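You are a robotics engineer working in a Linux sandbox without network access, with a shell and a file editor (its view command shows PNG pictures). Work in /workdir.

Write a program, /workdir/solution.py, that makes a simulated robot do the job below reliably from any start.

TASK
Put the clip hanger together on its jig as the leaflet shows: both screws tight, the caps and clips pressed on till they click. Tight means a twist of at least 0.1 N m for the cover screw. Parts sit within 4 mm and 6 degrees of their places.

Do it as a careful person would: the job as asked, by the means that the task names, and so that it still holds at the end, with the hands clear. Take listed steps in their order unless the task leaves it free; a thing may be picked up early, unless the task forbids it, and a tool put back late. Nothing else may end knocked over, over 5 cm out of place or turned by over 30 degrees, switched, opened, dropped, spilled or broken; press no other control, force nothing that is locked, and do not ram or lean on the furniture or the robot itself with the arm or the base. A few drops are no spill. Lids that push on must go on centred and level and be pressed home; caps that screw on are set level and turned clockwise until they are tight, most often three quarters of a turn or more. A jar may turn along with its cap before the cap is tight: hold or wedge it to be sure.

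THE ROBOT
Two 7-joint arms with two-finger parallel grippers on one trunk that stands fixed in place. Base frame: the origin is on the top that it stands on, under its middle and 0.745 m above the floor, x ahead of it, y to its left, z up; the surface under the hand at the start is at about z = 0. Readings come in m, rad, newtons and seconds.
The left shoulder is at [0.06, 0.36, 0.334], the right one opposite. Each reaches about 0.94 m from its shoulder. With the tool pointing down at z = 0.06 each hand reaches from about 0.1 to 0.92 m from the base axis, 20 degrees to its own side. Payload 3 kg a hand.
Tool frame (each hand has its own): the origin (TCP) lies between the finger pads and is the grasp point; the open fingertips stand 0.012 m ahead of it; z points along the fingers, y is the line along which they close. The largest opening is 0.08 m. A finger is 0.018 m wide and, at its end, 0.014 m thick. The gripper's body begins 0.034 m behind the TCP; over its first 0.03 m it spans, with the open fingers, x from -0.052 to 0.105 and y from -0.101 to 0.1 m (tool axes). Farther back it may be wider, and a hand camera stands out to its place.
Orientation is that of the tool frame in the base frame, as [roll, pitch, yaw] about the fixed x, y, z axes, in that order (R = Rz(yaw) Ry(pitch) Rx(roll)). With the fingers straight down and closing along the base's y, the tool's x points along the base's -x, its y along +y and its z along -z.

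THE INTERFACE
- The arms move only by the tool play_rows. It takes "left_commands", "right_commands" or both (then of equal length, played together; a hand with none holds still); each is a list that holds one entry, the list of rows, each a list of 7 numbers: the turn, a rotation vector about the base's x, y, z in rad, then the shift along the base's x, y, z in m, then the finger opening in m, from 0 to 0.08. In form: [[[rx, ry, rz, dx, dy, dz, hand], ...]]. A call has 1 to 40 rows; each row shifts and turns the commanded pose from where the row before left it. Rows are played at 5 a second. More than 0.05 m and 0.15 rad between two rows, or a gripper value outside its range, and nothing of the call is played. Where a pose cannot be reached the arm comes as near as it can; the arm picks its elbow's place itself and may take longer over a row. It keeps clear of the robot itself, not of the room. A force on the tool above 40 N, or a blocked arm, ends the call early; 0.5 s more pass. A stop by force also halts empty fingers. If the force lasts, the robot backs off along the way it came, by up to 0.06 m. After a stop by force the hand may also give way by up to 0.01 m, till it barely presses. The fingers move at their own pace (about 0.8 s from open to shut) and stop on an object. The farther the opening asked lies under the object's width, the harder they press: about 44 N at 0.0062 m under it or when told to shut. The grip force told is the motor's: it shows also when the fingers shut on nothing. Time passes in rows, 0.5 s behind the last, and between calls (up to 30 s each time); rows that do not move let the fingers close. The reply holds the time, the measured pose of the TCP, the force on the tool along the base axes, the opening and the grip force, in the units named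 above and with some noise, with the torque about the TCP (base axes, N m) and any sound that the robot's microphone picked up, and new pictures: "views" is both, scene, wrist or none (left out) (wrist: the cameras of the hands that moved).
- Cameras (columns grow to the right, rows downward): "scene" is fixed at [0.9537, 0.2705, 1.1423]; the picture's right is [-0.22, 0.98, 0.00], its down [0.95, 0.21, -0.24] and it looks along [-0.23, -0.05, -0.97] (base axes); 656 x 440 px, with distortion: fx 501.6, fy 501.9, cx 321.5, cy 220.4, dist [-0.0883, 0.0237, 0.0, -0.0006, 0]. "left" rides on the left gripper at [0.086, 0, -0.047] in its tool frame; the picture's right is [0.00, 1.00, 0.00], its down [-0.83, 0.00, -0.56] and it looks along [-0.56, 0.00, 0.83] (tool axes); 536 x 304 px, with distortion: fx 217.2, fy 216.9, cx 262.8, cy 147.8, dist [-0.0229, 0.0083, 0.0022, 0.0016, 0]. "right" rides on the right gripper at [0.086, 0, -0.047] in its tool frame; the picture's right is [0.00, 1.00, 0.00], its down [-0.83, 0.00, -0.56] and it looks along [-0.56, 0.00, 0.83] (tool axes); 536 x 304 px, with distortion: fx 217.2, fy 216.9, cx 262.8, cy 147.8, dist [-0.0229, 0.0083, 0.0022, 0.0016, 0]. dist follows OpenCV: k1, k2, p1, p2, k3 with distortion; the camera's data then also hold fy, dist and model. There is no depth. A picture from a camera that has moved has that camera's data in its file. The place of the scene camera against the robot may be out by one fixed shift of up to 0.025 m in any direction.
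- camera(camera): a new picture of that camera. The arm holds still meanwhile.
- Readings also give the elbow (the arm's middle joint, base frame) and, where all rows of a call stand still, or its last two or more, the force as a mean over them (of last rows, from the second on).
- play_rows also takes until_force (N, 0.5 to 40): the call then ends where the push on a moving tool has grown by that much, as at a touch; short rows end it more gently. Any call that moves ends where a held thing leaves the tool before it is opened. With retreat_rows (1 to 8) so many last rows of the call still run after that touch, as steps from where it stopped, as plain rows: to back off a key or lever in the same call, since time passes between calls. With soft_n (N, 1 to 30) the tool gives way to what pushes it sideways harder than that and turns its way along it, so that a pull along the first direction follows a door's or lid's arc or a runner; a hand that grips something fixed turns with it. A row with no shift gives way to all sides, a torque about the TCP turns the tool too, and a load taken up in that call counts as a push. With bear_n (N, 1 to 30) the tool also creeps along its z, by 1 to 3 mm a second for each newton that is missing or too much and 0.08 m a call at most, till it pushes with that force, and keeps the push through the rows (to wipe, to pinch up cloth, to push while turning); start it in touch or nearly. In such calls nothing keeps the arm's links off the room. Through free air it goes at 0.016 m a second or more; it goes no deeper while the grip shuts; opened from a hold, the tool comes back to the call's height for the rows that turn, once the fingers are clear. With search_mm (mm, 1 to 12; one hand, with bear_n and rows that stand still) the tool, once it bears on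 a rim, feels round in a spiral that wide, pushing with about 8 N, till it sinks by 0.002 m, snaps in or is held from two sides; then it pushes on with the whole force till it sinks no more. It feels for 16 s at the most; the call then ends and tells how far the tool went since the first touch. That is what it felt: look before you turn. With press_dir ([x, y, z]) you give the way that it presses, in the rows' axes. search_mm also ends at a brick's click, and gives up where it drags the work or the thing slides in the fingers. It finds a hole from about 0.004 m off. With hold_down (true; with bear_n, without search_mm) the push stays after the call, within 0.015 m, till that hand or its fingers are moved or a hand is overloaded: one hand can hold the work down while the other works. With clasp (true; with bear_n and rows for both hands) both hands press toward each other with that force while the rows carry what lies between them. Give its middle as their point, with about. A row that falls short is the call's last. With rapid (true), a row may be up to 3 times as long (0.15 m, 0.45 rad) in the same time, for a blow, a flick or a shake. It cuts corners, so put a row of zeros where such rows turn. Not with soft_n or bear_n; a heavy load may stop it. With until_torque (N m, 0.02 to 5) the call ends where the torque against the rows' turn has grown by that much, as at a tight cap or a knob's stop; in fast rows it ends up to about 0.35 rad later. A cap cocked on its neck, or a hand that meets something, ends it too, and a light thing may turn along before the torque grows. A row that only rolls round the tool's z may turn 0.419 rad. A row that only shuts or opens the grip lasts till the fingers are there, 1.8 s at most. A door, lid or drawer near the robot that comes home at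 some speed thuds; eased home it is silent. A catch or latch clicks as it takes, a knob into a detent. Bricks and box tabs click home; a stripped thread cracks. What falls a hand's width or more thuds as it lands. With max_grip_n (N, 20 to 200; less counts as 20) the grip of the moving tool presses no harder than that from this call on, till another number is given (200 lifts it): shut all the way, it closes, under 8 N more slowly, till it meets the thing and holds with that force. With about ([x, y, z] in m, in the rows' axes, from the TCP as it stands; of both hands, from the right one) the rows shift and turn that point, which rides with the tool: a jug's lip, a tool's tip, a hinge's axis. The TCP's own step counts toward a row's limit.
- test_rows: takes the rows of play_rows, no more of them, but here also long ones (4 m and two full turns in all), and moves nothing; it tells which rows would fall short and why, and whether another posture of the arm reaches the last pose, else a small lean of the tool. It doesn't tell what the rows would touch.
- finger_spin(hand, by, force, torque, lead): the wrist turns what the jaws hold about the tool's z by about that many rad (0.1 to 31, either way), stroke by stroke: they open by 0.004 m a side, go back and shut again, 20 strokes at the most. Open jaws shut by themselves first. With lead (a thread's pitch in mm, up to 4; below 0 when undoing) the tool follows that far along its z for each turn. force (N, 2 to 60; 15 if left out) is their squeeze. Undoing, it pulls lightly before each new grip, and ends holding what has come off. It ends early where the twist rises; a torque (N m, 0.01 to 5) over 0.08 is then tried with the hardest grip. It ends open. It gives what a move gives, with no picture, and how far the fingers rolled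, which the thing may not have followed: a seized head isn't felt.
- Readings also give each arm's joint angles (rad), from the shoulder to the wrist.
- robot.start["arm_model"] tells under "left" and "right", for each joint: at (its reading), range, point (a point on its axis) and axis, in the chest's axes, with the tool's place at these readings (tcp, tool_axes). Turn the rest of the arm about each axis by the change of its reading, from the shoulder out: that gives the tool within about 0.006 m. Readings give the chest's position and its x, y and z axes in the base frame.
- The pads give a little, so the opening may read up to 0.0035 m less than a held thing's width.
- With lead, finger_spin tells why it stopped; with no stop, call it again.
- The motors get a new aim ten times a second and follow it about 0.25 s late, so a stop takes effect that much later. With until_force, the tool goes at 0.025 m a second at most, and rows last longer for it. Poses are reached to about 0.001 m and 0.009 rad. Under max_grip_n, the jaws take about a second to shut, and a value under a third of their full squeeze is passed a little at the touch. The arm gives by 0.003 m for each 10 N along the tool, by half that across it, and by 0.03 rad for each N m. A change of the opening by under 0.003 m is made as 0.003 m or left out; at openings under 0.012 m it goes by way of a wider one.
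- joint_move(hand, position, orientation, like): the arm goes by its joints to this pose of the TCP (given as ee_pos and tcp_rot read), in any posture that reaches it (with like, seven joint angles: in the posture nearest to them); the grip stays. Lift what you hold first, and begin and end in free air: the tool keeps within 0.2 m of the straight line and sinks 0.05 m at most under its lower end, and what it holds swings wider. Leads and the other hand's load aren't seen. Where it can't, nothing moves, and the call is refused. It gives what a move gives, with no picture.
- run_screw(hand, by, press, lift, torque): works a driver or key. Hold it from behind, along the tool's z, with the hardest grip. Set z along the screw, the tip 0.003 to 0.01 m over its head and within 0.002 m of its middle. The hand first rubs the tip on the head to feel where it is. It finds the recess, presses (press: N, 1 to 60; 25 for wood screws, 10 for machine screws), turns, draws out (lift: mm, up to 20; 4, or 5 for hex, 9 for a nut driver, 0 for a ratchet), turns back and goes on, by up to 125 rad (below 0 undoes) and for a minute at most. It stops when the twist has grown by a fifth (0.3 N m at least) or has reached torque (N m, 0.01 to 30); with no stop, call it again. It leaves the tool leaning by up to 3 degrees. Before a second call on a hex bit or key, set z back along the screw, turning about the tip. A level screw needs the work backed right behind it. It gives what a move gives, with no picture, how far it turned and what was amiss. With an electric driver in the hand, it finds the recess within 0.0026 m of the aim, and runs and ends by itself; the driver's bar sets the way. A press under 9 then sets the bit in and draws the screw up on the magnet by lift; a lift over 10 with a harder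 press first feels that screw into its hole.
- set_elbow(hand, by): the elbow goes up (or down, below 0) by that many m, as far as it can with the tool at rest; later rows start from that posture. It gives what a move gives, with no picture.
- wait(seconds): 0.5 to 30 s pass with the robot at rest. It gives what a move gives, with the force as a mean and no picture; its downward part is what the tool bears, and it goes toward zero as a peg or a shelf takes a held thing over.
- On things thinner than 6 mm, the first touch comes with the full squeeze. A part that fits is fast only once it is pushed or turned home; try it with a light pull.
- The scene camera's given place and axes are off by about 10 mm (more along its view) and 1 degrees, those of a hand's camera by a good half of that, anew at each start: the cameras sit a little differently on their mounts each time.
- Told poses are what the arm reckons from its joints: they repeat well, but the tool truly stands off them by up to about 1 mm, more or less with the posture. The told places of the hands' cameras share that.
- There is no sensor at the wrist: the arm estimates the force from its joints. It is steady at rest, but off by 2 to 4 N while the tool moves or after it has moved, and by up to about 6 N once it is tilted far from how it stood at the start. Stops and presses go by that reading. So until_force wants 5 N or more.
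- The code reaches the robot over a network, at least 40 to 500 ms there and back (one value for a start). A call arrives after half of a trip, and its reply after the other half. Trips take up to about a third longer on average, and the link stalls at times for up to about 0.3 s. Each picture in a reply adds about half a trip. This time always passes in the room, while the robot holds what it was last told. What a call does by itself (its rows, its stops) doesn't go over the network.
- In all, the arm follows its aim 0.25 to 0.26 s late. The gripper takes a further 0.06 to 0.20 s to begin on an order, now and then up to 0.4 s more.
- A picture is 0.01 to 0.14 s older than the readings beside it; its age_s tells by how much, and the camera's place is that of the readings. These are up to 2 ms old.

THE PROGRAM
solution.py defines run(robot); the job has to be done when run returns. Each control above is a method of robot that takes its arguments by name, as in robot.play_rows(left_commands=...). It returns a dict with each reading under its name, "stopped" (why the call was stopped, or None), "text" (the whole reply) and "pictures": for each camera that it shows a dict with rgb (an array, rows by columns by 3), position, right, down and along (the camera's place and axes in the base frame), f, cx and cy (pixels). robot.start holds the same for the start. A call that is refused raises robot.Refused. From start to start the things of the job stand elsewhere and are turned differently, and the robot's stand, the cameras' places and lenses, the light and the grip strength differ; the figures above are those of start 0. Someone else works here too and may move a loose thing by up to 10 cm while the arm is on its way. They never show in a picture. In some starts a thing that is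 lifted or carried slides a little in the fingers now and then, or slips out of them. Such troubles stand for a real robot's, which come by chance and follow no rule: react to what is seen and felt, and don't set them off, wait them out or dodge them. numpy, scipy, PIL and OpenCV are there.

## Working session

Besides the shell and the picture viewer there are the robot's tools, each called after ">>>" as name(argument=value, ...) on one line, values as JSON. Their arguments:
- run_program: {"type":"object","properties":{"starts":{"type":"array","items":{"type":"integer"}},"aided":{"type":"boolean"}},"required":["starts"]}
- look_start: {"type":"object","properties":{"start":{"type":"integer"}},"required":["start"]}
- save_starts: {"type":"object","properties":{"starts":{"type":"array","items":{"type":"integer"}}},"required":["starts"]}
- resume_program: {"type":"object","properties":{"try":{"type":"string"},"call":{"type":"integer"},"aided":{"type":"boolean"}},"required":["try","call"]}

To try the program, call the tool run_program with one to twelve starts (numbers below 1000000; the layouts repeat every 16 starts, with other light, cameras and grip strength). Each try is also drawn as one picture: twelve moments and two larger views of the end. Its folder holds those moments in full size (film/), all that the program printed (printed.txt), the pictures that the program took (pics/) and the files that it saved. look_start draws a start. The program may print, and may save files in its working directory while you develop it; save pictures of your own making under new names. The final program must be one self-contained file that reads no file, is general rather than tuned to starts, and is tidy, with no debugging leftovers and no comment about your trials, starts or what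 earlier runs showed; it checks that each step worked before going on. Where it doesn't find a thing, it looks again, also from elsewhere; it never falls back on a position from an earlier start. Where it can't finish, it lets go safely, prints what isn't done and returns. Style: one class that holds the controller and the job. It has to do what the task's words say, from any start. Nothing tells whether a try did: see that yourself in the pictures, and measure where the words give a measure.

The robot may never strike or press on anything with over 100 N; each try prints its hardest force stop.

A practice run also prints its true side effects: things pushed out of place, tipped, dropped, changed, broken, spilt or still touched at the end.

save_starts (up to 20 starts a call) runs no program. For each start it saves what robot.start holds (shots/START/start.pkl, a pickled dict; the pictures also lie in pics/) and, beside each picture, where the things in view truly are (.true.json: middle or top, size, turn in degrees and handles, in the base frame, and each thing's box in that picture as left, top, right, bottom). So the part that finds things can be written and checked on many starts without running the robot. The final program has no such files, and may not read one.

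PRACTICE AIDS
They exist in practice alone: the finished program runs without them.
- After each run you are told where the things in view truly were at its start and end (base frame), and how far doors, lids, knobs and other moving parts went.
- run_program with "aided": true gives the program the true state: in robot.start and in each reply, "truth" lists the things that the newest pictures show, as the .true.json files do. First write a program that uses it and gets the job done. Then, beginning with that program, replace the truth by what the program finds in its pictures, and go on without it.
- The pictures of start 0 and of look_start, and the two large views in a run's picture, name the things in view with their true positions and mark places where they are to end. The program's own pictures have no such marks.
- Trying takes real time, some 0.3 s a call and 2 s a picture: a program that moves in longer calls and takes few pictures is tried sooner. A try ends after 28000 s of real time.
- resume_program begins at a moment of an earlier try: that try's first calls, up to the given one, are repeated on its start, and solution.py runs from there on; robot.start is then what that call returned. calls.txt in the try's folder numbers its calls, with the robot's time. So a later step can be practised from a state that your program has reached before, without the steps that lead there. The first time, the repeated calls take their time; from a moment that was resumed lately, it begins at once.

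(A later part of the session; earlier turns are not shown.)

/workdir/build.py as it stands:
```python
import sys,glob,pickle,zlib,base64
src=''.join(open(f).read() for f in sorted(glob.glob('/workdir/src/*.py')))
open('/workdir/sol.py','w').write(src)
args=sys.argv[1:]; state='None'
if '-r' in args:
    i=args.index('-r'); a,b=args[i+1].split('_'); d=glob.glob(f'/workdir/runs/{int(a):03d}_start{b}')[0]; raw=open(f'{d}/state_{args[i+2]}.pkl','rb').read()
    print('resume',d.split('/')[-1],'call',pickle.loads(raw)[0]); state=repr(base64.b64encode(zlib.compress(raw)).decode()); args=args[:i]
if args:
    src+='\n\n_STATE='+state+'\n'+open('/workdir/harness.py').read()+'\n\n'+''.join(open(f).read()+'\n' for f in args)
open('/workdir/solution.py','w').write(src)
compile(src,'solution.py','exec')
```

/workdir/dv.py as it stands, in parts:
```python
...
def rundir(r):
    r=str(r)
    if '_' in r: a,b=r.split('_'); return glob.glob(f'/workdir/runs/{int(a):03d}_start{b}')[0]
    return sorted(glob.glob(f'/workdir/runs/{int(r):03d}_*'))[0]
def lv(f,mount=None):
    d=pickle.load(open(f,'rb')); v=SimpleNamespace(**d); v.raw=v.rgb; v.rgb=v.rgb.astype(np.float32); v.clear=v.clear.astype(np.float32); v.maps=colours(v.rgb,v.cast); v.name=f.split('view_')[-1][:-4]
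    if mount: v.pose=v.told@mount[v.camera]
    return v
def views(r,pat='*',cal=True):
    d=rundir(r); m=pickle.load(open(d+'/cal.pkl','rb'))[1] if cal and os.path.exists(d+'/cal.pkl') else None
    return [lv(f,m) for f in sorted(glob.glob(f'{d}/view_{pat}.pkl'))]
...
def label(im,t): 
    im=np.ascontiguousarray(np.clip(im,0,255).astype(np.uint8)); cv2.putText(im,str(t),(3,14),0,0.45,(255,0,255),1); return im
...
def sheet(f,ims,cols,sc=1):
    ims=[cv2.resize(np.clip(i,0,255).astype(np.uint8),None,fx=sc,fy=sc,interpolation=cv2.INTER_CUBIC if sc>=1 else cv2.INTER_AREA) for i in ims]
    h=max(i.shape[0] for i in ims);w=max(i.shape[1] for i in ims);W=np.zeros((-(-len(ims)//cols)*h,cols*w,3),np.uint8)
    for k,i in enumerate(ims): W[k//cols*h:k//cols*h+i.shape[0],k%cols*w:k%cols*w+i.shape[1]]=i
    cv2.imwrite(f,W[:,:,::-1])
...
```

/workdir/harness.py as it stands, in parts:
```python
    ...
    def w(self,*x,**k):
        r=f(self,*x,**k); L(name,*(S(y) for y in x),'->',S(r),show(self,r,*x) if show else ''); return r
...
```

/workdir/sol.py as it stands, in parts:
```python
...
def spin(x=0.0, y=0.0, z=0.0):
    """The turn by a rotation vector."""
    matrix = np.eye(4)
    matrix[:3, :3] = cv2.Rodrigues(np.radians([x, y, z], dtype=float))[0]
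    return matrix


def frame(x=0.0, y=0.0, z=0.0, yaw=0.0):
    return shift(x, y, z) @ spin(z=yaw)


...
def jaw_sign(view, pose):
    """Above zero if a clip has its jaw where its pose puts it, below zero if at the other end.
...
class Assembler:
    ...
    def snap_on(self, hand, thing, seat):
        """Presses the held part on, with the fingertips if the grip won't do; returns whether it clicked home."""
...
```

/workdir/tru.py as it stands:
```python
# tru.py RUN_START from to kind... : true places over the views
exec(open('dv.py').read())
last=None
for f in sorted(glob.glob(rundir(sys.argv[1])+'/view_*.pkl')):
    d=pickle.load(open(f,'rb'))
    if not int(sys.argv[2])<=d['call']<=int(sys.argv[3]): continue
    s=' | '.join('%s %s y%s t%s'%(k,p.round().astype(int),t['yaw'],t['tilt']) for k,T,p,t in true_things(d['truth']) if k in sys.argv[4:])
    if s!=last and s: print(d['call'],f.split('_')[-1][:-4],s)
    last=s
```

```bash
cd /workdir && grep -l "^snap_on.*clip" runs/0[4-7]*/log.txt | wc -l; grep "^snap_on.*clip.*-> False" runs/0[3-7]*/log.txt | cut -c1-140; echo; grep -c "^snap_on.*clip.*-> True" runs/0[3-7]*/log.txt | awk -F: '{s+=$2} END {print s}'; echo caps; grep "^snap_on.*cap.*-> False" runs/0[4-7]*/log.txt | cut -c1-140;  grep -n "def jaw_sign" -A22 src/d_vision.py; grep -n "^def spot(" -A32 src/d_vision.py
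```

```text
63
runs/033_start213/log.txt:snap_on left clip(754.3 250.5 32.0 y89.5 t8.7) (752.5 253.6 32.0 y90.2 t0.0) -> False 
runs/033_start213/log.txt:snap_on left clip(753.2 252.5 32.0 y89.8 t0.0) (753.2 253.9 32.0 y89.9 t0.0) -> False 
runs/033_start213/log.txt:snap_on left clip(750.6 259.3 32.0 y87.5 t0.1) (752.0 254.1 32.0 y89.7 t0.0) -> False 
runs/034_start222/log.txt:snap_on left clip(750.8 259.3 32.0 y87.6 t0.0) (752.7 256.4 32.0 y90.3 t0.0) -> False 
runs/077_start322/log.txt:snap_on left clip(751.2 86.7 32.0 y91.3 t0.0) (751.2 86.0 32.0 y90.2 t0.0) -> False 
runs/078_start355/log.txt:snap_on left clip(751.6 252.6 32.0 y87.2 t0.0) (753.5 252.8 32.0 y89.9 t0.0) -> False 
runs/078_start355/log.txt:snap_on left clip(754.1 255.2 32.0 y92.0 t0.0) (752.4 254.2 32.0 y90.2 t0.0) -> False 

133
caps
460:def jaw_sign(view, pose):
461-    """Above zero if a clip has its jaw where its pose puts it, below zero if at the other end.
462-
463-    The jaw's half is the shorter one, and from the side it shows a dark band over a bright line.
464-    """
465-    eye = apply(inv(pose), view.pose[:3, 3])
466-    rises = []
467-    for low in (-37, -5):
468-        light, seen = patch(view, pose, np.array([[(np.sign(eye[0]) * 12, low + y, z) for y in range(23)]
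469-                                                  for z in np.arange(12, 0, -0.5)]))
470-        profile = np.log(np.median(light, axis=1))
471-        rises.append((profile - np.minimum.accumulate(profile)).max() if seen else np.nan)
472-    offsets = np.linspace(-3, 3, 61)
473-    light, seen = patch(view, pose, np.array([[(x, y - 10, 14) for x in range(-8, 9)] for y in offsets]))
474-    groove = offsets[ndimage.gaussian_filter1d(light.mean(1), 4).argmin()] * seen
475-    aside = abs(eye[0]) > 12 + eye[2] / 5
476-    return aside * np.nan_to_num(rises[0] - rises[1]) - 0.5 * groove * (abs(groove) < 2.5)
337:def spot(views, kind, centre, reach, floor):
338-    """The likeliest pose of a part within reach of the centre, after its score."""
339-    if MODELS[kind].colours:
340-        cell = np.clip(reach / 200, 1.0, 3.0) if MODELS[kind].size < 200 else 2.0 + (reach > 200)
341-        return spot_colour(views, kind, centre, reach, floor, cell)
342-    trials = []
343-    for finder in (spot_clip, spot_fallen_clip, spot_upended_clip) if kind == "clip" else (spot_screw,):
344-        trials += [finder(view, *((centre, reach) if reach < 330 else (view.pose[:2, 3], 330)), floor) for view in views]
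345-        if best_of(trials)[0] > SURE[kind]:
346-            break
347-    return best_of(trials)
348-
349-
350-def refine(views, kind, pose, spread):
351-    """A part's exact pose from a rough one, and the share of its edges that agree with it."""
352-    part = MODELS[kind]
353-    share = 0
354-    if part.colours:
355-        images = [100 * cv2.GaussianBlur(evidence(view, kind), (0, 0), 0.8) for view in views]
356-        for reaches in ((9, 6), (4, 2)):
357-            pose, share = fit([(view, image, silhouette(view, part, pose)) for view, image in zip(views, images)],
358-                              pose, spread, reaches)
359-    if part.edges is not None:
360-        pose, share = fit([layer for view in views for layer in layers_of(view, kind, pose)], pose, spread, (4, 2.5, 1.5))
361-    return pose, share
362-
363-
364-def refine_clip(view, middle, floor):
365-    """The pose of a clip that is upright, on its back or on its side near the middle, after how well it matches."""
366-    upright, upended = (finder(view, middle, 15, floor)[1] for finder in (spot_clip, spot_upended_clip))
367-    guesses = (MODELS["clip"].edges, upright), (CLIP_BELLY, upended), (CLIP_BELLY, upended @ frame(0, -20, 0, 180))
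368-    trials = [fit([(view, view.rgb @ RED, edges)], pose, FREE, (4, 2.5, 1.5))[::-1] for edges, pose in guesses]
369-    return best_of(trials + [spot_fallen_clip(view, middle, 15, floor)])
```

```bash
cd /workdir && cat dv.py | head -70; cat ed.py
```

```text
import pickle,glob,sys,time,os
exec(open('/workdir/sol.py').read())
exec('import pickle as _pk\ndef P'+open('/workdir/harness.py').read().split('def P',1)[1].split('_s=spot')[0])
def rundir(r):
    r=str(r)
    if '_' in r: a,b=r.split('_'); return glob.glob(f'/workdir/runs/{int(a):03d}_start{b}')[0]
    return sorted(glob.glob(f'/workdir/runs/{int(r):03d}_*'))[0]
def lv(f,mount=None):
    d=pickle.load(open(f,'rb')); v=SimpleNamespace(**d); v.raw=v.rgb; v.rgb=v.rgb.astype(np.float32); v.clear=v.clear.astype(np.float32); v.maps=colours(v.rgb,v.cast); v.name=f.split('view_')[-1][:-4]
    if mount: v.pose=v.told@mount[v.camera]
    return v
def views(r,pat='*',cal=True):
    d=rundir(r); m=pickle.load(open(d+'/cal.pkl','rb'))[1] if cal and os.path.exists(d+'/cal.pkl') else None
    return [lv(f,m) for f in sorted(glob.glob(f'{d}/view_{pat}.pkl'))]
def seen(r): return pickle.load(open(rundir(r)+'/seen.pkl','rb'))
def jigof(r): return pickle.load(open(rundir(r)+'/cal.pkl','rb'))[0]
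TH=Assembler.thing
def state(r,name):
    a=Assembler.__new__(Assembler); vars(a).update(pickle.load(open(rundir(r)+f'/state_{name}.pkl','rb'))[2])
    for t in a.things: t.model=MODELS[t.kind]; t.failures=0
    a.misses=[]; a.flipped=False
    return a
SURVEYS=['8_16','8_18','9_19','9_23','9_25','9_27','9_29']
def label(im,t): 
    im=np.ascontiguousarray(np.clip(im,0,255).astype(np.uint8)); cv2.putText(im,str(t),(3,14),0,0.45,(255,0,255),1); return im
def draw(v,kind,T,sc=1,col=(255,0,255),im=None,edges=None):
    if im is None: im=cv2.resize(v.raw,None,fx=sc,fy=sc,interpolation=cv2.INTER_CUBIC)
    for p in project(v,apply(T,((MODELS[kind].edges if MODELS[kind].edges is not None else silhouette(v,MODELS[kind],T)) if edges is None else edges)[:,:3])): cv2.circle(im,tuple(np.int32(np.clip(((p+.5)*sc-.5)*8,-1e6,1e6))),4,col,-1,cv2.LINE_AA,3)
    return im
def crop(v,im,point,w,h,sc=1):
    c=(project(v,np.array(point,float)[None])[0]+.5)*sc
    return cv2.warpAffine(im,np.float32([[1,0,round(w/2-c[0])],[0,1,round(h/2-c[1])]]),(w,h))
def sheet(f,ims,cols,sc=1):
    ims=[cv2.resize(np.clip(i,0,255).astype(np.uint8),None,fx=sc,fy=sc,interpolation=cv2.INTER_CUBIC if sc>=1 else cv2.INTER_AREA) for i in ims]
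    h=max(i.shape[0] for i in ims);w=max(i.shape[1] for i in ims);W=np.zeros((-(-len(ims)//cols)*h,cols*w,3),np.uint8)
    for k,i in enumerate(ims): W[k//cols*h:k//cols*h+i.shape[0],k%cols*w:k%cols*w+i.shape[1]]=i
    cv2.imwrite(f,W[:,:,::-1])
if __name__=='__main__' and sys.argv[0].endswith('dv.py'):
    r=sys.argv[1]; cols=int(sys.argv[2]); sc=float(sys.argv[3])
    vs=[v for q in r.split(',') for p in sys.argv[4:] for v in views(q,p)]
    sheet('/workdir/v/a.png',[label(v.raw.copy(),v.name) for v in vs],cols,sc)
def rebuild(r,v,st='prep'):
    a=state(r,st); a.things=[TH(k,T) for k,T,f in v.things]
    for t,(k,T,f) in zip(a.things,v.things): t.fitted=f
    a.jig=[t for t in a.things if t.kind=='jig'][0]; a.held=dict.fromkeys(HANDS); a.reply={'truth':v.truth}
    for h,(k,T) in v.held.items(): a.held[h]=SimpleNamespace(thing=min((t for t in a.things if t.kind==k and not t.fitted),key=lambda t:norm(t.pose[:3,3]-v.hand[:3,3])),pose=T,width=v.width)
    return a
def at(r,call): return [v for v in (lv(f) for f in sorted(glob.glob(rundir(r)+'/view_*.pkl')) if pickle.load(open(f,'rb'))['call']==call)][0]
def L(*a): pass
def sub(f,a,b):
    f='/workdir/'+(f if '.' in f else 'src/'+f+'.py'); s=open(f).read(); assert s.count(a)==1,(f,a,s.count(a)); open(f,'w').write(s.replace(a,b))
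def between(f,a,b,new):
    f='/workdir/'+(f if '.' in f else 'src/'+f+'.py'); s=open(f).read(); i=s.index(a); j=s.index(b,i) if b else len(s); open(f,'w').write(s[:i]+new+s[j:])
```

```bash
cd /workdir && grep -E "^\s+#9(3[5-9]|4[0-9]|5[0-4]) " runs/078_start355/log.txt | cut -c1-150; python3 build.py >/dev/null; cat > t60.py <<'E'
exec(open('dv.py').read())
vs=views('78_355','*11[3-8]*',cal=False)
print([v.name for v in vs])
sheet('v/a.png',[label(v.raw.copy(),v.name+' %d'%v.call) for v in vs[:6]],3,1)
for v in vs:
    if '115' in v.name: print(jaw_sign(v,frame(752.5,250.3,35.6,90.3)@spin(x=-9.6)),jaw_sign(v,frame(752.5,250.3,35.6,90.3)@spin(x=9.6)))
E
python3 t60.py
```

```text
   #935 1952s presstop l   (752.2 253.6 80.5 y-8.8 t0.1) w0.0 F [ 1.  0. -1.] q0.1/499  
   #936 1955s travel l   (755.8 244.0 86.4 y-47.1 t0.4) w79.8 F [-0. -1.  1.] q0.2/496  
   #937 1956s raiseelbow l set_elbow by=0.30 (755.8 244.0 86.4 y-46.9 t0.4) w79.8 F [-0. -1.  1.] q0.2/496  
   #938 1958s travel l   (760.0 232.7 90.8 y-92.9 t0.0) w79.8 F [ 0. -1. -0.] q0.3/488  
   #939 1959s raiseelbow l set_elbow by=0.30 (760.1 232.8 91.0 y-92.7 t0.1) w79.8 F [-0. -0.  0.] q0.2/493  
   #940 1960s inspect l  views=wrist (759.9 232.7 90.8 y-92.8 t0.0) w79.8 F [-0. -0.  0.] q0.2/493  
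   #941 1962s raiseelbow l set_elbow by=0.30 (759.9 232.7 90.8 y-92.8 t0.0) w79.8 F [-0. -0.  0.] q0.2/493  
   #942 1964s travel l   (763.9 250.1 96.0 y-89.9 t9.6) w75.9 F [-0. -0. -1.] q0.2/471  
   #943 1964s raiseelbow l set_elbow by=0.30 (763.8 250.0 95.8 y-89.9 t9.5) w75.9 F [-0. -0. -1.] q0.2/471  
   #944 1965s pick l  views=wrist (763.9 250.0 95.8 y-89.9 t9.5) w75.9 F [-0. -1. -1.] q0.2/471  
   #945 1966s pick l   (764.0 250.1 80.1 y-89.4 t8.9) w75.9 F [-0. -2. -0.] q0.2/464  
   #946 1968s pick l  until_f=8 (764.0 249.6 48.7 y-89.4 t9.0) w75.9 F [0. 0. 2.] q0.2/448  
   #947 1970s setfingers l   (764.3 250.1 48.8 y-89.5 t9.0) w63.0 F [-2.  2.  1.] q0.2/447  
   #948 1971s raiseelbow l set_elbow by=0.30 (764.3 250.1 48.8 y-89.5 t9.0) w63.0 F [-2.  2.  1.] q0.2/447  
   #949 1974s travel l   (763.2 251.6 69.5 y-29.6 t5.8) w63.3 F [ 1. -1.  0.] q0.0/470  
   #950 1976s travel l   (762.2 253.7 72.3 y30.6 t2.7) w63.3 F [ 1. -1. -1.] q-0.2/479  
   #951 1977s raiseelbow l set_elbow by=0.30 (762.1 253.5 71.9 y30.5 t2.7) w63.3 F [ 0. -1. -1.] q-0.2/479  
   #952 1979s travel l   (761.4 254.8 82.1 y90.0 t0.0) w63.3 F [ 0. -1. -1.] q-0.4/484  
   #953 1980s raiseelbow l set_elbow by=0.30 (762.1 254.5 82.3 y90.0 t0.2) w63.3 F [ 1. -1.  1.] q-0.3/488  
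   #954 1981s aimat l  views=wrist (762.1 254.6 82.2 y90.1 t0.2) w63.3 F [ 1. -1.  1.] q-0.3/488  
['113_aimat', '114_review', '115_inspect', '116_pick', '117_aimat', '118_aimat']
-2.3274312019348145 -0.19491810798645037
```

View /workdir/v/a.png

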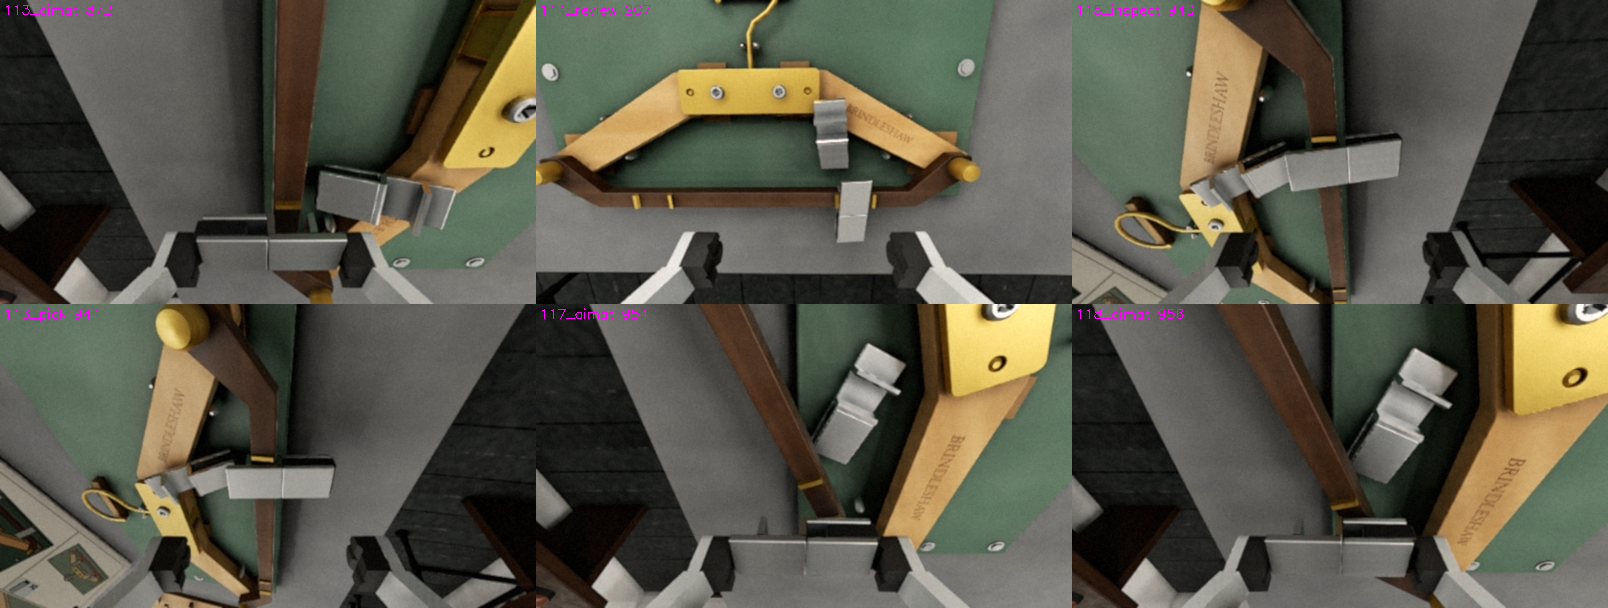

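```bash
cd /workdir && grep -E "^\s+#(87[3-9]|8[89][0-9]|9[0-3][0-9]) " runs/078_start355/log.txt | grep -E "press|lower|letgo" | cut -c1-130 | awk 'NR%2==0'; grep -E "^\s+#(8[0-9][0-9]) " runs/078_start352/log.txt | grep -E "press|lower" | cut -c1-130 | head -14
```

```text
   #877 1884s press l   (764.3 251.9 51.7 y89.9 t0.3) w63.0 F [ 1. -1.  1.] q-0.2/470  
   #879 1886s press l   (764.4 251.9 51.6 y89.9 t0.4) w63.0 F [-1. -0.  5.] q-0.2/469  
   #881 1888s press l   (764.3 252.0 51.5 y89.9 t0.6) w63.0 F [-1.  1. 10.] q-0.2/469  
   #883 1890s press l   (764.2 252.0 51.5 y90.0 t0.6) w63.0 F [ 2.  0. 12.] q-0.2/469  
   #885 1892s press l   (764.1 252.0 50.7 y90.0 t0.6) w63.0 F [ 2. -1. 14.] q-0.2/469  
   #887 1894s press l   (764.1 252.0 49.8 y90.0 t0.5) w62.8 F [ 3. -0. 16.] q-0.2/469  
   #889 1896s press l   (763.9 252.0 49.4 y90.0 t0.5) w62.8 F [ 1. -0. 20.] q-0.2/469  
   #891 1898s press l   (763.8 252.0 49.2 y90.0 t0.6) w62.8 F [ 3. -1. 23.] q-0.2/469  
   #893 1900s press l   (763.7 252.0 49.1 y90.0 t0.7) w62.8 F [ 3. -0. 26.] q-0.2/469  
   #895 1902s press l   (763.3 251.7 47.3 y90.0 t0.6) w62.8 F [ 5. -1. 27.] q-0.2/469  
   #897 1904s press l   (763.2 251.7 47.0 y90.0 t0.6) w62.8 F [ 4. -0. 30.] q-0.2/469  
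   #899 1906s press l   (763.0 251.7 46.8 y90.0 t0.6) w62.8 F [ 7. -1. 32.] q-0.2/469  
   #901 1909s press l   (763.6 252.4 47.3 y89.9 t0.4) w62.6 F [-2. -2.  2.] q-0.2/467  
   #911 1927s lower l  until_f=6 (752.6 253.2 61.7 y-8.7 t0.2) w0.0 F [0. 0. 2.] q0.1/489 row 11 (left hand): TOUCH 
   #914 1930s press l   (752.6 253.2 61.8 y-8.7 t0.1) w0.0 F [1. 0. 3.] q0.1/488  
   #916 1932s press l   (752.7 253.2 61.7 y-8.8 t0.1) w0.0 F [-2.  0.  9.] q0.1/488  
   #918 1934s press l   (752.7 253.3 61.6 y-8.8 t0.4) w0.0 F [-0. -0. 12.] q0.1/489  
   #920 1936s press l   (752.8 253.3 61.6 y-8.8 t0.5) w0.0 F [ 0.  1. 15.] q0.1/489  
   #922 1938s press l   (752.6 253.2 61.3 y-8.8 t0.7) w0.0 F [-1. -0. 20.] q0.1/489  
   #924 1940s press l   (752.6 253.2 61.3 y-8.8 t0.8) w0.0 F [-1.  1. 23.] q0.1/489  
   #926 1942s press l   (752.5 253.3 61.3 y-8.8 t1.1) w0.0 F [ 2. -0. 25.] q0.1/490  
   #928 1944s press l   (752.6 253.3 61.2 y-8.8 t1.2) w0.0 F [-1.  0. 31.] q0.1/490  
   #930 1946s press l   (752.5 253.4 61.2 y-8.8 t1.3) w0.0 F [ 1. -0. 33.] q0.1/490  
   #932 1948s press l   (752.5 253.4 61.1 y-8.8 t1.5) w0.0 F [ 1.  1. 36.] q0.1/490  
   #934 1951s press l   (752.6 254.1 61.6 y-8.7 t0.1) w0.0 F [0. 2. 4.] q0.1/489  
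   #836 1746s lower l  until_f=7.00 (764.9 255.2 57.9 y-90.4 t0.3) w63.0 F [ 0. -0.  1.] q0.0/476 row 7 (left hand): TOUCH 
   #838 1749s feel l  bear_n=10.00 search_=3.00 press_d=[0 0 -1] (763.5 255.2 50.1 y-90.3 t0.6) w63.0 F [-0.  1.  1.] q0.0/472 row
   #839 1750s press l   (763.6 255.2 50.0 y-90.3 t0.6) w63.0 F [-0.  1.  3.] q0.0/472  
   #840 1751s press l   (763.7 255.2 49.9 y-90.3 t0.6) w63.0 F [-1.  1.  4.] q0.0/470  
   #841 1752s press l   (763.7 255.1 49.8 y-90.3 t0.5) w63.0 F [-0.  1.  7.] q0.0/470  
   #842 1753s press l   (763.7 255.1 49.7 y-90.3 t0.6) w63.0 F [-1.  1.  9.] q0.0/470  
   #843 1754s press l   (763.8 255.1 49.7 y-90.3 t0.6) w63.0 F [-2.  1. 11.] q0.0/470  
   #844 1755s press l   (763.8 255.1 49.6 y-90.3 t0.4) w63.0 F [-0.  1. 12.] q0.0/470  
   #845 1756s press l   (763.6 255.2 49.6 y-90.3 t0.3) w63.0 F [ 1.  1. 13.] q0.0/472  
   #846 1757s press l   (763.7 254.9 48.3 y-90.3 t0.5) w63.0 F [ 1.  2. 12.] q0.0/471  {'heard': 'snap'}
   #847 1758s press l   (763.7 254.9 48.4 y-90.3 t0.5) w63.0 F [-3.  1.  3.] q0.0/471  
```

```bash
cd /workdir && n=$(grep -n "DROP screw" runs/078_start360/log.txt | cut -d: -f1); tail -n +$n runs/078_start360/log.txt | grep -v "^ " | cut -c1-190 | head -24; python3 tru.py 78_360 470 649 screw | cut -c1-200 | head -12
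```

```text
DROP screw (662.4 152.5 81.0 y-60.3 t29.0)
seek [v82 v83] screw [665.5 146.4  42.5] 60 screw(665.5 146.4 35.0 y-60.5 t0.0) True -> None 
measure screw(665.5 146.4 35.0 y-60.5 t0.0) (665.5 146.4 35.0 y-60.5 t0.0) [v82 v83] -> [0.50 (668.6 142.8 36.0 y135.0 t29.0)] err [ 1.  -0.6  5.6] yaw 0.0 tilt 0
inspect left screw(668.6 142.8 36.0 y135.0 t29.0) -> [v82 v83] 
measure screw(668.6 142.8 36.0 y135.0 t29.0) (668.6 142.8 36.0 y135.0 t29.0) [v84] -> [0.66 (662.3 145.5 36.0 y-27.0 t29.0)] err [ 0.5 -2.1  5.6] yaw 0.0 tilt 0
measure screw(668.6 142.8 36.0 y135.0 t29.0) (668.6 142.8 36.0 y135.0 t29.0) [v82 v83 v84] -> [0.38 (666.6 148.9 36.0 y-75.0 t29.0)] err [ 2.5 -0.6  5.6] yaw -0.0 tilt 0
pick left screw(666.6 148.9 36.0 y-75.0 t29.0) {spot=(-1.6 0.0 11.1 y0.0 t29.0) pose=(-7.4 0.0 21.6 y0.0 t29.0) rest=(-7.2 0.0 2.2 y0.0 t74.0) opening=25.00 cost=0.57} [v82 v83] -> False 
seek [v85 v86] screw [667.5 145.4  42.6] 60 screw(666.6 148.9 36.0 y-75.0 t29.0) True -> None 
measure screw(666.6 148.9 36.0 y-75.0 t29.0) (666.6 148.9 36.0 y-75.0 t29.0) [v85 v86] -> [0.55 (666.0 145.4 50.0 y0.0 t180.0)] err [ 1.  -0.6  5.5] yaw 0.0 tilt 0
inspect left screw(666.0 145.4 50.0 y0.0 t180.0) -> [v85 v86] 
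measure screw(666.0 145.4 50.0 y0.0 t180.0) (666.0 145.4 50.0 y0.0 t180.0) [v87] -> [0.55 (676.6 140.4 37.2 y156.0 t74.0)] err [ 5.  -2.6  2.3] yaw 0.0 tilt 0
measure screw(666.0 145.4 50.0 y0.0 t180.0) (666.0 145.4 50.0 y0.0 t180.0) [v85 v86 v87] -> [0.45 (677.2 144.1 37.2 y174.0 t74.0)] err [ 5.  -1.1  2.3] yaw 0.0 tilt 0
pick left screw(677.2 144.1 37.2 y174.0 t74.0) {spot=(0.0 0.0 9.0 y0.0 t180.0) pose=(0.5 0.3 -5.7 y30.0 t155.0) rest=(-7.2 0.0 2.2 y0.0 t74.0) opening=19.60 cost=4.07} [v85 v86] -> False 
seek [v88 v89] screw [670.  144.9  39.3] 60 screw(677.2 144.1 37.2 y174.0 t74.0) True -> None 
measure screw(677.2 144.1 37.2 y174.0 t74.0) (677.2 144.1 37.2 y174.0 t74.0) [v88 v89] -> [0.57 (659.0 142.9 31.0 y15.0 t29.0)] err [-2.5 -2.1  0.6] yaw 0.0 tilt 0
inspect right screw(659.0 142.9 31.0 y15.0 t29.0) -> [v88 v89] 
measure screw(659.0 142.9 31.0 y15.0 t29.0) (659.0 142.9 31.0 y15.0 t29.0) [v90] -> [0.50 (665.5 147.5 36.0 y-144.0 t29.0)] err [-2.5 -0.6  5.6] yaw 0.0 tilt 0
measure screw(659.0 142.9 31.0 y15.0 t29.0) (659.0 142.9 31.0 y15.0 t29.0) [v88 v89 v90] -> [0.43 (660.4 145.2 36.0 y3.0 t29.0)] err [-1.  -0.6  5.6] yaw 0.0 tilt 0
pick right screw(660.4 145.2 36.0 y3.0 t29.0) {spot=(-1.6 0.0 11.1 y0.0 t29.0) pose=(-7.4 0.0 21.6 y0.0 t29.0) rest=(-7.2 0.0 2.2 y0.0 t74.0) opening=25.00 cost=0.57} [v88 v89] -> False 
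seek [v91 v92] screw [664.  145.4  42.6] 60 screw(660.4 145.2 36.0 y3.0 t29.0) True -> None 
measure screw(660.4 145.2 36.0 y3.0 t29.0) (660.4 145.2 36.0 y3.0 t29.0) [v91 v92] -> [0.62 (665.0 146.9 50.0 y0.0 t180.0)] err [0.  0.9 5.5] yaw 0.0 tilt 0
inspect left screw(665.0 146.9 50.0 y0.0 t180.0) -> [v91 v92] 
measure screw(665.0 146.9 50.0 y0.0 t180.0) (665.0 146.9 50.0 y0.0 t180.0) [v93] -> [0.55 (676.7 143.6 37.2 y174.0 t74.0)] err [ 4.5 -1.6  2.3] yaw 0.0 tilt 0
measure screw(665.0 146.9 50.0 y0.0 t180.0) (665.0 146.9 50.0 y0.0 t180.0) [v91 v92 v93] -> [0.41 (665.5 146.9 50.0 y0.0 t180.0)] err [0.5 0.9 5.5] yaw 0.0 tilt 0
470 inspect screw [575  32  16] y130.0 t74 | screw [665 194  32] y-153.0 t0
488 inspect screw [665 146  37] y149.0 t0 | screw [665 194  32] y-153.0 t0
565 survey screw [665 146  37] y148.0 t0 | screw [665 194  32] y-153.0 t0
```

```bash
cd /workdir && cat > t61.py <<'E'
exec(open('dv.py').read())
ims=[]
for s in (353,354,356,357,358,361,362,363):
    fs=sorted(glob.glob(rundir('78_%d'%s)+'/view_*.pkl'))
    vs=[lv(f) for f in fs[-4:]]
    v=[v for v in vs if 'inspect' in v.name][0 if s==362 else -1]; w=vs[-1]
    ims+=[label(v.raw.copy(),'%d %s'%(s,v.name)),label(w.raw.copy(),w.name)]
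    print(s,[x.name for x in vs])
sheet('v/a.png',ims,4,0.85)
E
python3 t61.py; for s in 353 354 356 357 358 361 363; do echo $s; python3 tru.py 78_$s 740 1000 clip | tail -1 | cut -c1-200; grep DROP runs/078_start$s/log.txt | tail -1; done
```

```text
353 ['109_review', '110_inspect', '111_pick', '112_inspect']
354 ['110_review', '111_inspect', '112_pick', '113_inspect']
356 ['122_review', '123_inspect', '124_pick', '125_inspect']
357 ['112_pick', '113_inspect', '114_pick', '115_inspect']
358 ['109_aimat', '110_aimat', '111_review', '112_inspect']
361 ['099_review', '100_inspect', '101_pick', '102_inspect']
362 ['078_inspect', '079_pick', '080_inspect', '081_inspect']
363 ['117_inspect', '118_inspect', '119_pick', '120_inspect']
353
855 inspect clip [842 190   7] y117.0 t180 | clip [762 254  39] y88.0 t1
DROP clip (764.7 189.5 73.8 y43.3 t0.0)
354
878 inspect clip [822 294   7] y147.0 t180 | clip [697 680   7] y177.0 t0
DROP clip (762.5 252.6 82.9 y89.8 t0.0)
356
970 inspect clip [359 377   7] y-28.0 t0 | clip [835 312   7] y142.0 t180
DROP clip (762.7 253.2 103.1 y-90.1 t25.7)
357
881 inspect clip [748 630   7] y-72.0 t0 | clip [796 348   7] y-172.0 t180
DROP clip (748.9 277.7 81.6 y-74.3 t0.0)
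358
863 review clip [763 254  39] y90.0 t1 | clip [1079  626 -738] y117.0 t0
DROP clip (750.3 326.2 100.4 y87.7 t27.5)
361
772 inspect clip [513 109  42] y91.0 t14 | clip [167 211   7] y-133.0 t0
DROP clip (510.8 104.2 102.3 y-90.0 t25.7)
363
915 inspect clip [824  89   7] y110.0 t180 | clip [762 254  39] y90.0 t1
DROP clip (761.3 84.3 103.1 y90.0 t28.1)
```

View /workdir/v/a.png

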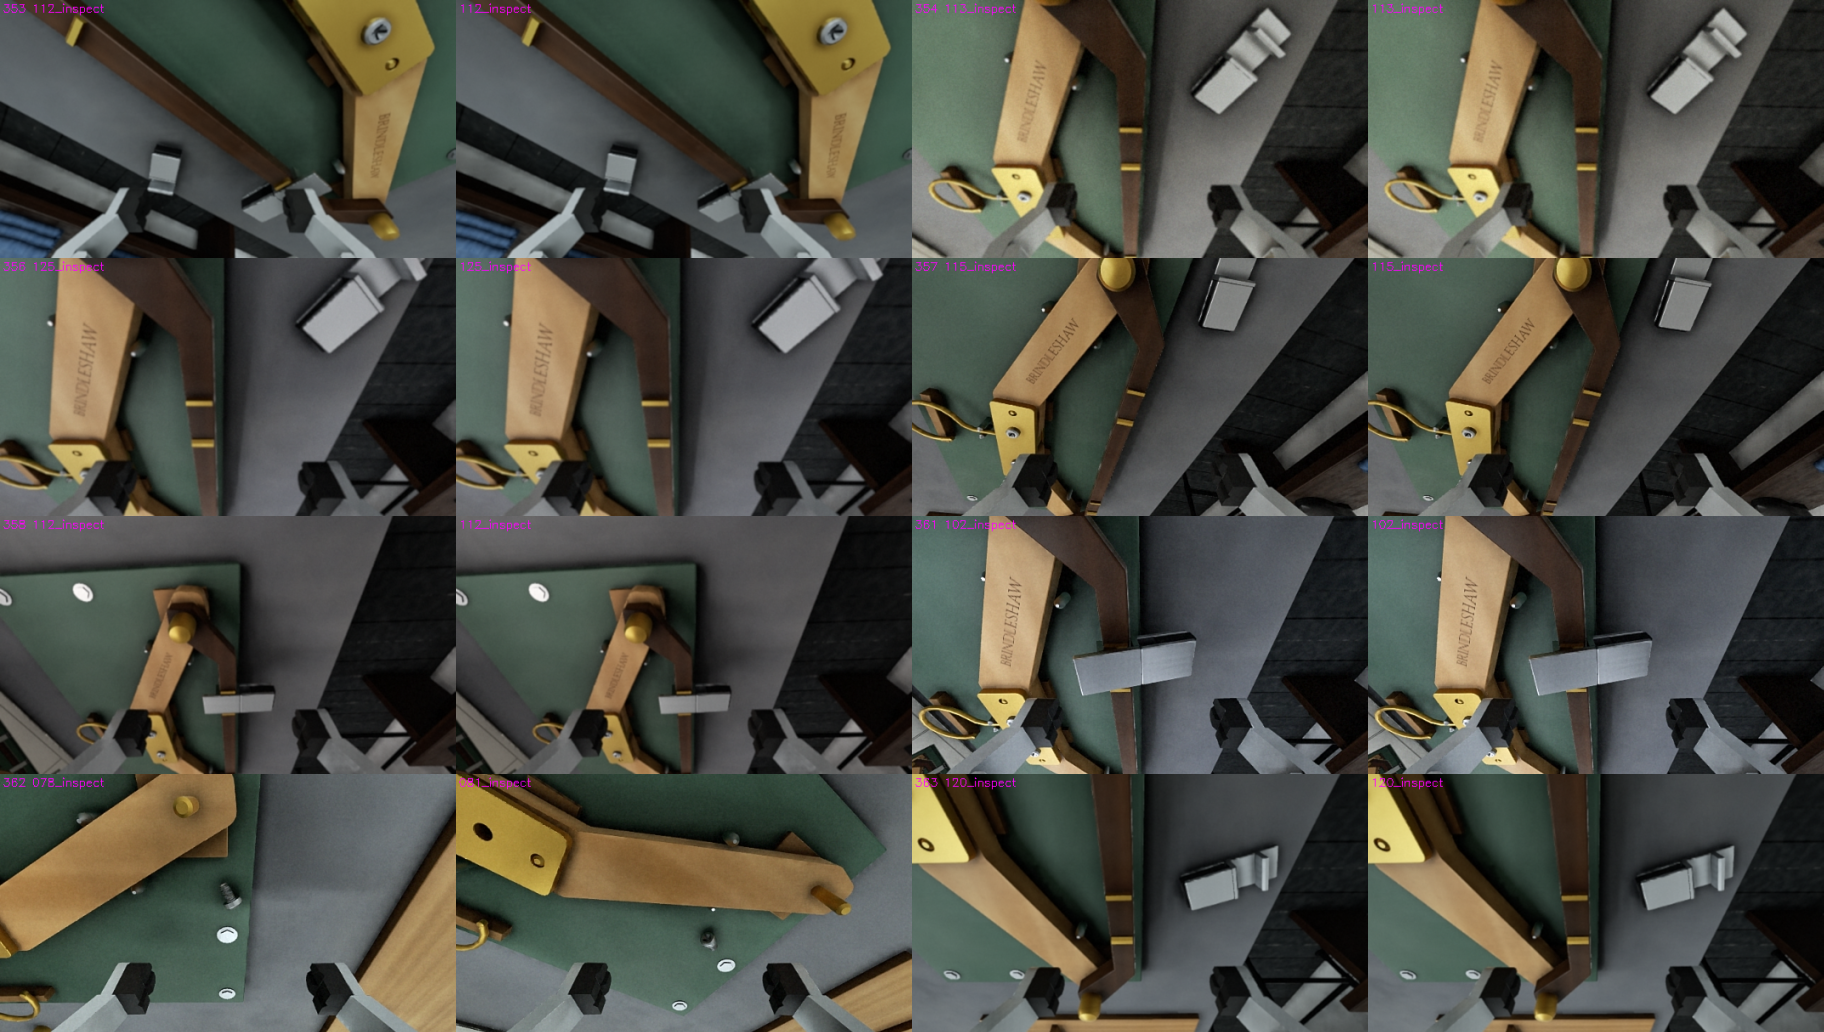

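```bash
cd /workdir && for s in 361 362; do n=$(grep -n "DROP" runs/078_start$s/log.txt | tail -1| cut -d: -f1); tail -n +$n runs/078_start$s/log.txt | grep -v "^ " | cut -c1-190 | head -9; done; grep -n "^def spot_faces" -B1 -A75 src/d_vision.py
```

```text
DROP clip (510.8 104.2 102.3 y-90.0 t25.7)
seek [v102] clip [511.8 111.2  19. ] 60 clip(501.8 111.2 12.0 y89.6 t0.0) True -> None 
measure clip(501.8 111.2 12.0 y89.6 t0.0) (501.8 111.2 12.0 y89.6 t0.0) [v102] -> [0.12 (505.8 112.6 12.0 y87.0 t0.0)] err [  2.8   3.  -23. ] yaw -4.0 tilt 14
measure clip(501.8 111.2 12.0 y89.6 t0.0) (505.8 112.6 26.0 y-169.8 t180.0) [v102] -> [0.57 (497.7 111.9 41.7 y100.6 t1.5)] err [-5.6  4.9  6.8] yaw 9.6 tilt 14
seek [v102] clip [511.8 111.2  19. ] 60 clip(501.8 111.2 12.0 y89.6 t0.0) False -> None 
measure clip(501.8 111.2 12.0 y89.6 t0.0) (501.8 111.2 12.0 y89.6 t0.0) [v102] -> [0.12 (505.8 112.6 12.0 y87.0 t0.0)] err [  2.8   3.  -23. ] yaw -4.0 tilt 14
measure clip(501.8 111.2 12.0 y89.6 t0.0) (505.8 112.6 26.0 y-169.8 t180.0) [v102] -> [0.57 (497.7 111.9 41.7 y100.6 t1.5)] err [-5.6  4.9  6.8] yaw 9.6 tilt 14
inspect left clip(501.8 111.2 12.0 y89.6 t0.0) -> [] 
Traceback (most recent call last):
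DROP screw (666.3 48.8 59.0 y-113.3 t29.1)
seek [v80 v81] screw [679.3  54.5  19.5] 60 screw(679.3 54.5 12.0 y-106.3 t0.0) True -> (652.1 18.5 14.2 y0.0 t74.0) 
measure screw(679.3 54.5 12.0 y-106.3 t0.0) (652.1 18.5 14.2 y0.0 t74.0) [v80 v81] -> [0.45 (655.2 10.7 14.2 y60.0 t74.0)] err [-0.2 -0.   0.3] yaw -0.0 tilt 74
measure screw(679.3 54.5 12.0 y-106.3 t0.0) (679.3 54.5 12.0 y-106.3 t0.0) [v80 v81] -> [0.29 (674.6 56.3 14.2 y-72.0 t74.0)] err [17.8 32.5  0.3] yaw 0.0 tilt 74
seek [v80 v81] screw [679.3  54.5  19.5] 60 screw(679.3 54.5 12.0 y-106.3 t0.0) False -> (652.1 18.5 14.2 y0.0 t74.0) 
measure screw(679.3 54.5 12.0 y-106.3 t0.0) (652.1 18.5 14.2 y0.0 t74.0) [v80 v81] -> [0.45 (655.2 10.7 14.2 y60.0 t74.0)] err [-0.2 -0.   0.3] yaw -0.0 tilt 74
measure screw(679.3 54.5 12.0 y-106.3 t0.0) (679.3 54.5 12.0 y-106.3 t0.0) [v80 v81] -> [0.29 (674.6 56.3 14.2 y-72.0 t74.0)] err [17.8 32.5  0.3] yaw 0.0 tilt 74
inspect left screw(679.3 54.5 12.0 y-106.3 t0.0) -> [] 
Traceback (most recent call last):
122-
123:def spot_faces(view, faces, centre, reach, floor, turn):
124-    """Seeks level grey faces (outline, height, weight) by how much darker it gets all round them."""
125-    cell, layers = 1.25, []
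126-    for outline, z, weight in faces:
127-        grid = plane(centre, reach + 34, cell, floor + z)
128-        pixels = project(view, grid)
129-        grey = cv2.dilate(sample(view.maps["grey"], pixels), np.ones((3, 3)))
130-        seen = cv2.erode(np.float32(sample(view.clear, pixels) > 0.99), np.ones((5, 5)))
131-        field = slopes(np.abs(sample(view.rgb, pixels)), seen * grey)
132-        inside = np.maximum(stencil([outline], cell), 0)
133-        layers.append((gradient(field[..., 0])[..., 0] + gradient(field[..., 1])[..., 1],
134-                       weight * inside / inside.max() * cell / cv2.arcLength(np.float32(outline), True)))
135-    score, pose = match(layers, grid, range(0, turn, 5))
136-    return score, pose @ shift(z=floor)
137-
138-
139-def spot_clip(view, centre, reach, floor):
140-    """The likeliest pose of an upright clip, after its score."""
141-    score, pose = spot_faces(view, [(box(0, 0, 24, 61.5), 14, 1)], centre, reach, floor, 180)
142-    return score, pose @ shift(y=10)
143-
144-
145-def spot_upended_clip(view, centre, reach, floor):
146-    """The likeliest pose of a clip that lies on its back, after its score."""
147-    faces = (np.add(CLIP_JAW, (0, 10)), 13.5, 0.6), (box(0, 0, 24, 61.5), 2.7, 0.5)
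148-    score, pose = spot_faces(view, faces, centre, reach, floor, 360)
149-    return score, pose @ CLIP_BACK
150-
151-
152-def spot_fallen_clip(view, centre, reach, floor):
153-    """The likeliest pose of a clip that lies on its side, by the bright lines of its profile, after its score."""
154-    cell = 1.25
155-    grid = plane(centre, reach + 35, cell, floor + 24)
156-    pixels = project(view, grid)
157-    light = cv2.GaussianBlur(np.log(sample(view.rgb, pixels).min(2) + 10), (0, 0), 0.6)
158-    lines = ramp(cv2.morphologyEx(light, cv2.MORPH_TOPHAT, np.ones((5, 5))), 0.03, 0.2)
159-    grey = cv2.dilate(sample(view.maps["grey"], pixels), np.ones((3, 3))) * (sample(view.clear, pixels) > 0.99)
160-    trials = []
161-    for rest in CLIP_SIDES:
162-        outlines = [apply(rest, [(0, y, z) for y, z in outline])[:, :2] for outline in CLIP_PROFILE]
163-        score, pose = match([(np.float32(2 * lines * grey), stencil(outlines, cell, 3, 1))], grid, range(0, 360, 4))
164-        trials.append((score, pose @ shift(z=floor) @ rest))
165-    return best_of(trials)
166-
167-
168-def spot_screw(view, centre, reach, floor):
169-    """The likeliest place of a screw, as a small grey speck on a bright ground, after its score."""
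170-    grid = plane(centre, reach + 20, 1.0, floor + 6)
171-    pixels = project(view, grid)
172-    seen = np.float32(sample(view.clear, pixels) > 0.99)
173-    rgb, grey = sample(view.rgb, pixels), cv2.dilate(sample(view.maps["grey"], pixels), np.ones((5, 5)))
174-    bright = max(np.percentile(view.rgb[..., 2], 75), 50)
175-    field = gradient(cv2.GaussianBlur(rgb[..., 2] / bright, (0, 0), 1.0))
176-    x, y = np.moveaxis(field, 2, 0) * cv2.erode(seen, np.ones((7, 7))) * grey
177-    a, b, c = (cv2.GaussianBlur(product, (0, 0), 4.0) for product in (x * x, x * y, y * y))
178-    strength = np.sqrt(np.maximum((a + c) / 2 - np.hypot((a - c) / 2, b), 0))
179-    lit = cv2.blur((rgb.max(2) > 0.45 * bright) * seen, (41, 41)) / np.maximum(cv2.blur(seen, (41, 41)), 0.1)
180-    _, score, _, (column, row) = cv2.minMaxLoc(strength * ramp(lit, 0.45, 0.6))
181-    return 10 * score, shift(*grid[row, column, :2], floor) @ LYING
182-
183-
184-def silhouette(view, part, pose):
185-    """Edge samples, in the part's frame, along its outline as the camera sees it."""
186-    eye = apply(inv(pose), view.pose[:3, 3])
187-    hulls, samples = [], []
188-    for prism in part.prisms:
189-        pixels = np.float32(project(view, apply(pose, prism)))
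190-        ring = cv2.convexHull(pixels, returnPoints=False).ravel()
191-        hulls.append(pixels[ring])
192-        for a, b in zip(ring, np.roll(ring, -1)):
193-            tangent = unit(prism[b] - prism[a])
194-            normal = unit(np.cross(tangent, prism[a] - eye))
195-            normal *= np.sign(normal @ (prism[a] - prism.mean(0)))
196-            count = min(round(norm(pixels[b] - pixels[a]) / 4 + 0.2), 40)
197-            samples += [[*(prism[a] + (k + 0.5) / count * (prism[b] - prism[a])), *normal, *tangent] for k in range(count)]
198-    samples = np.array(samples).reshape(-1, 9)
```

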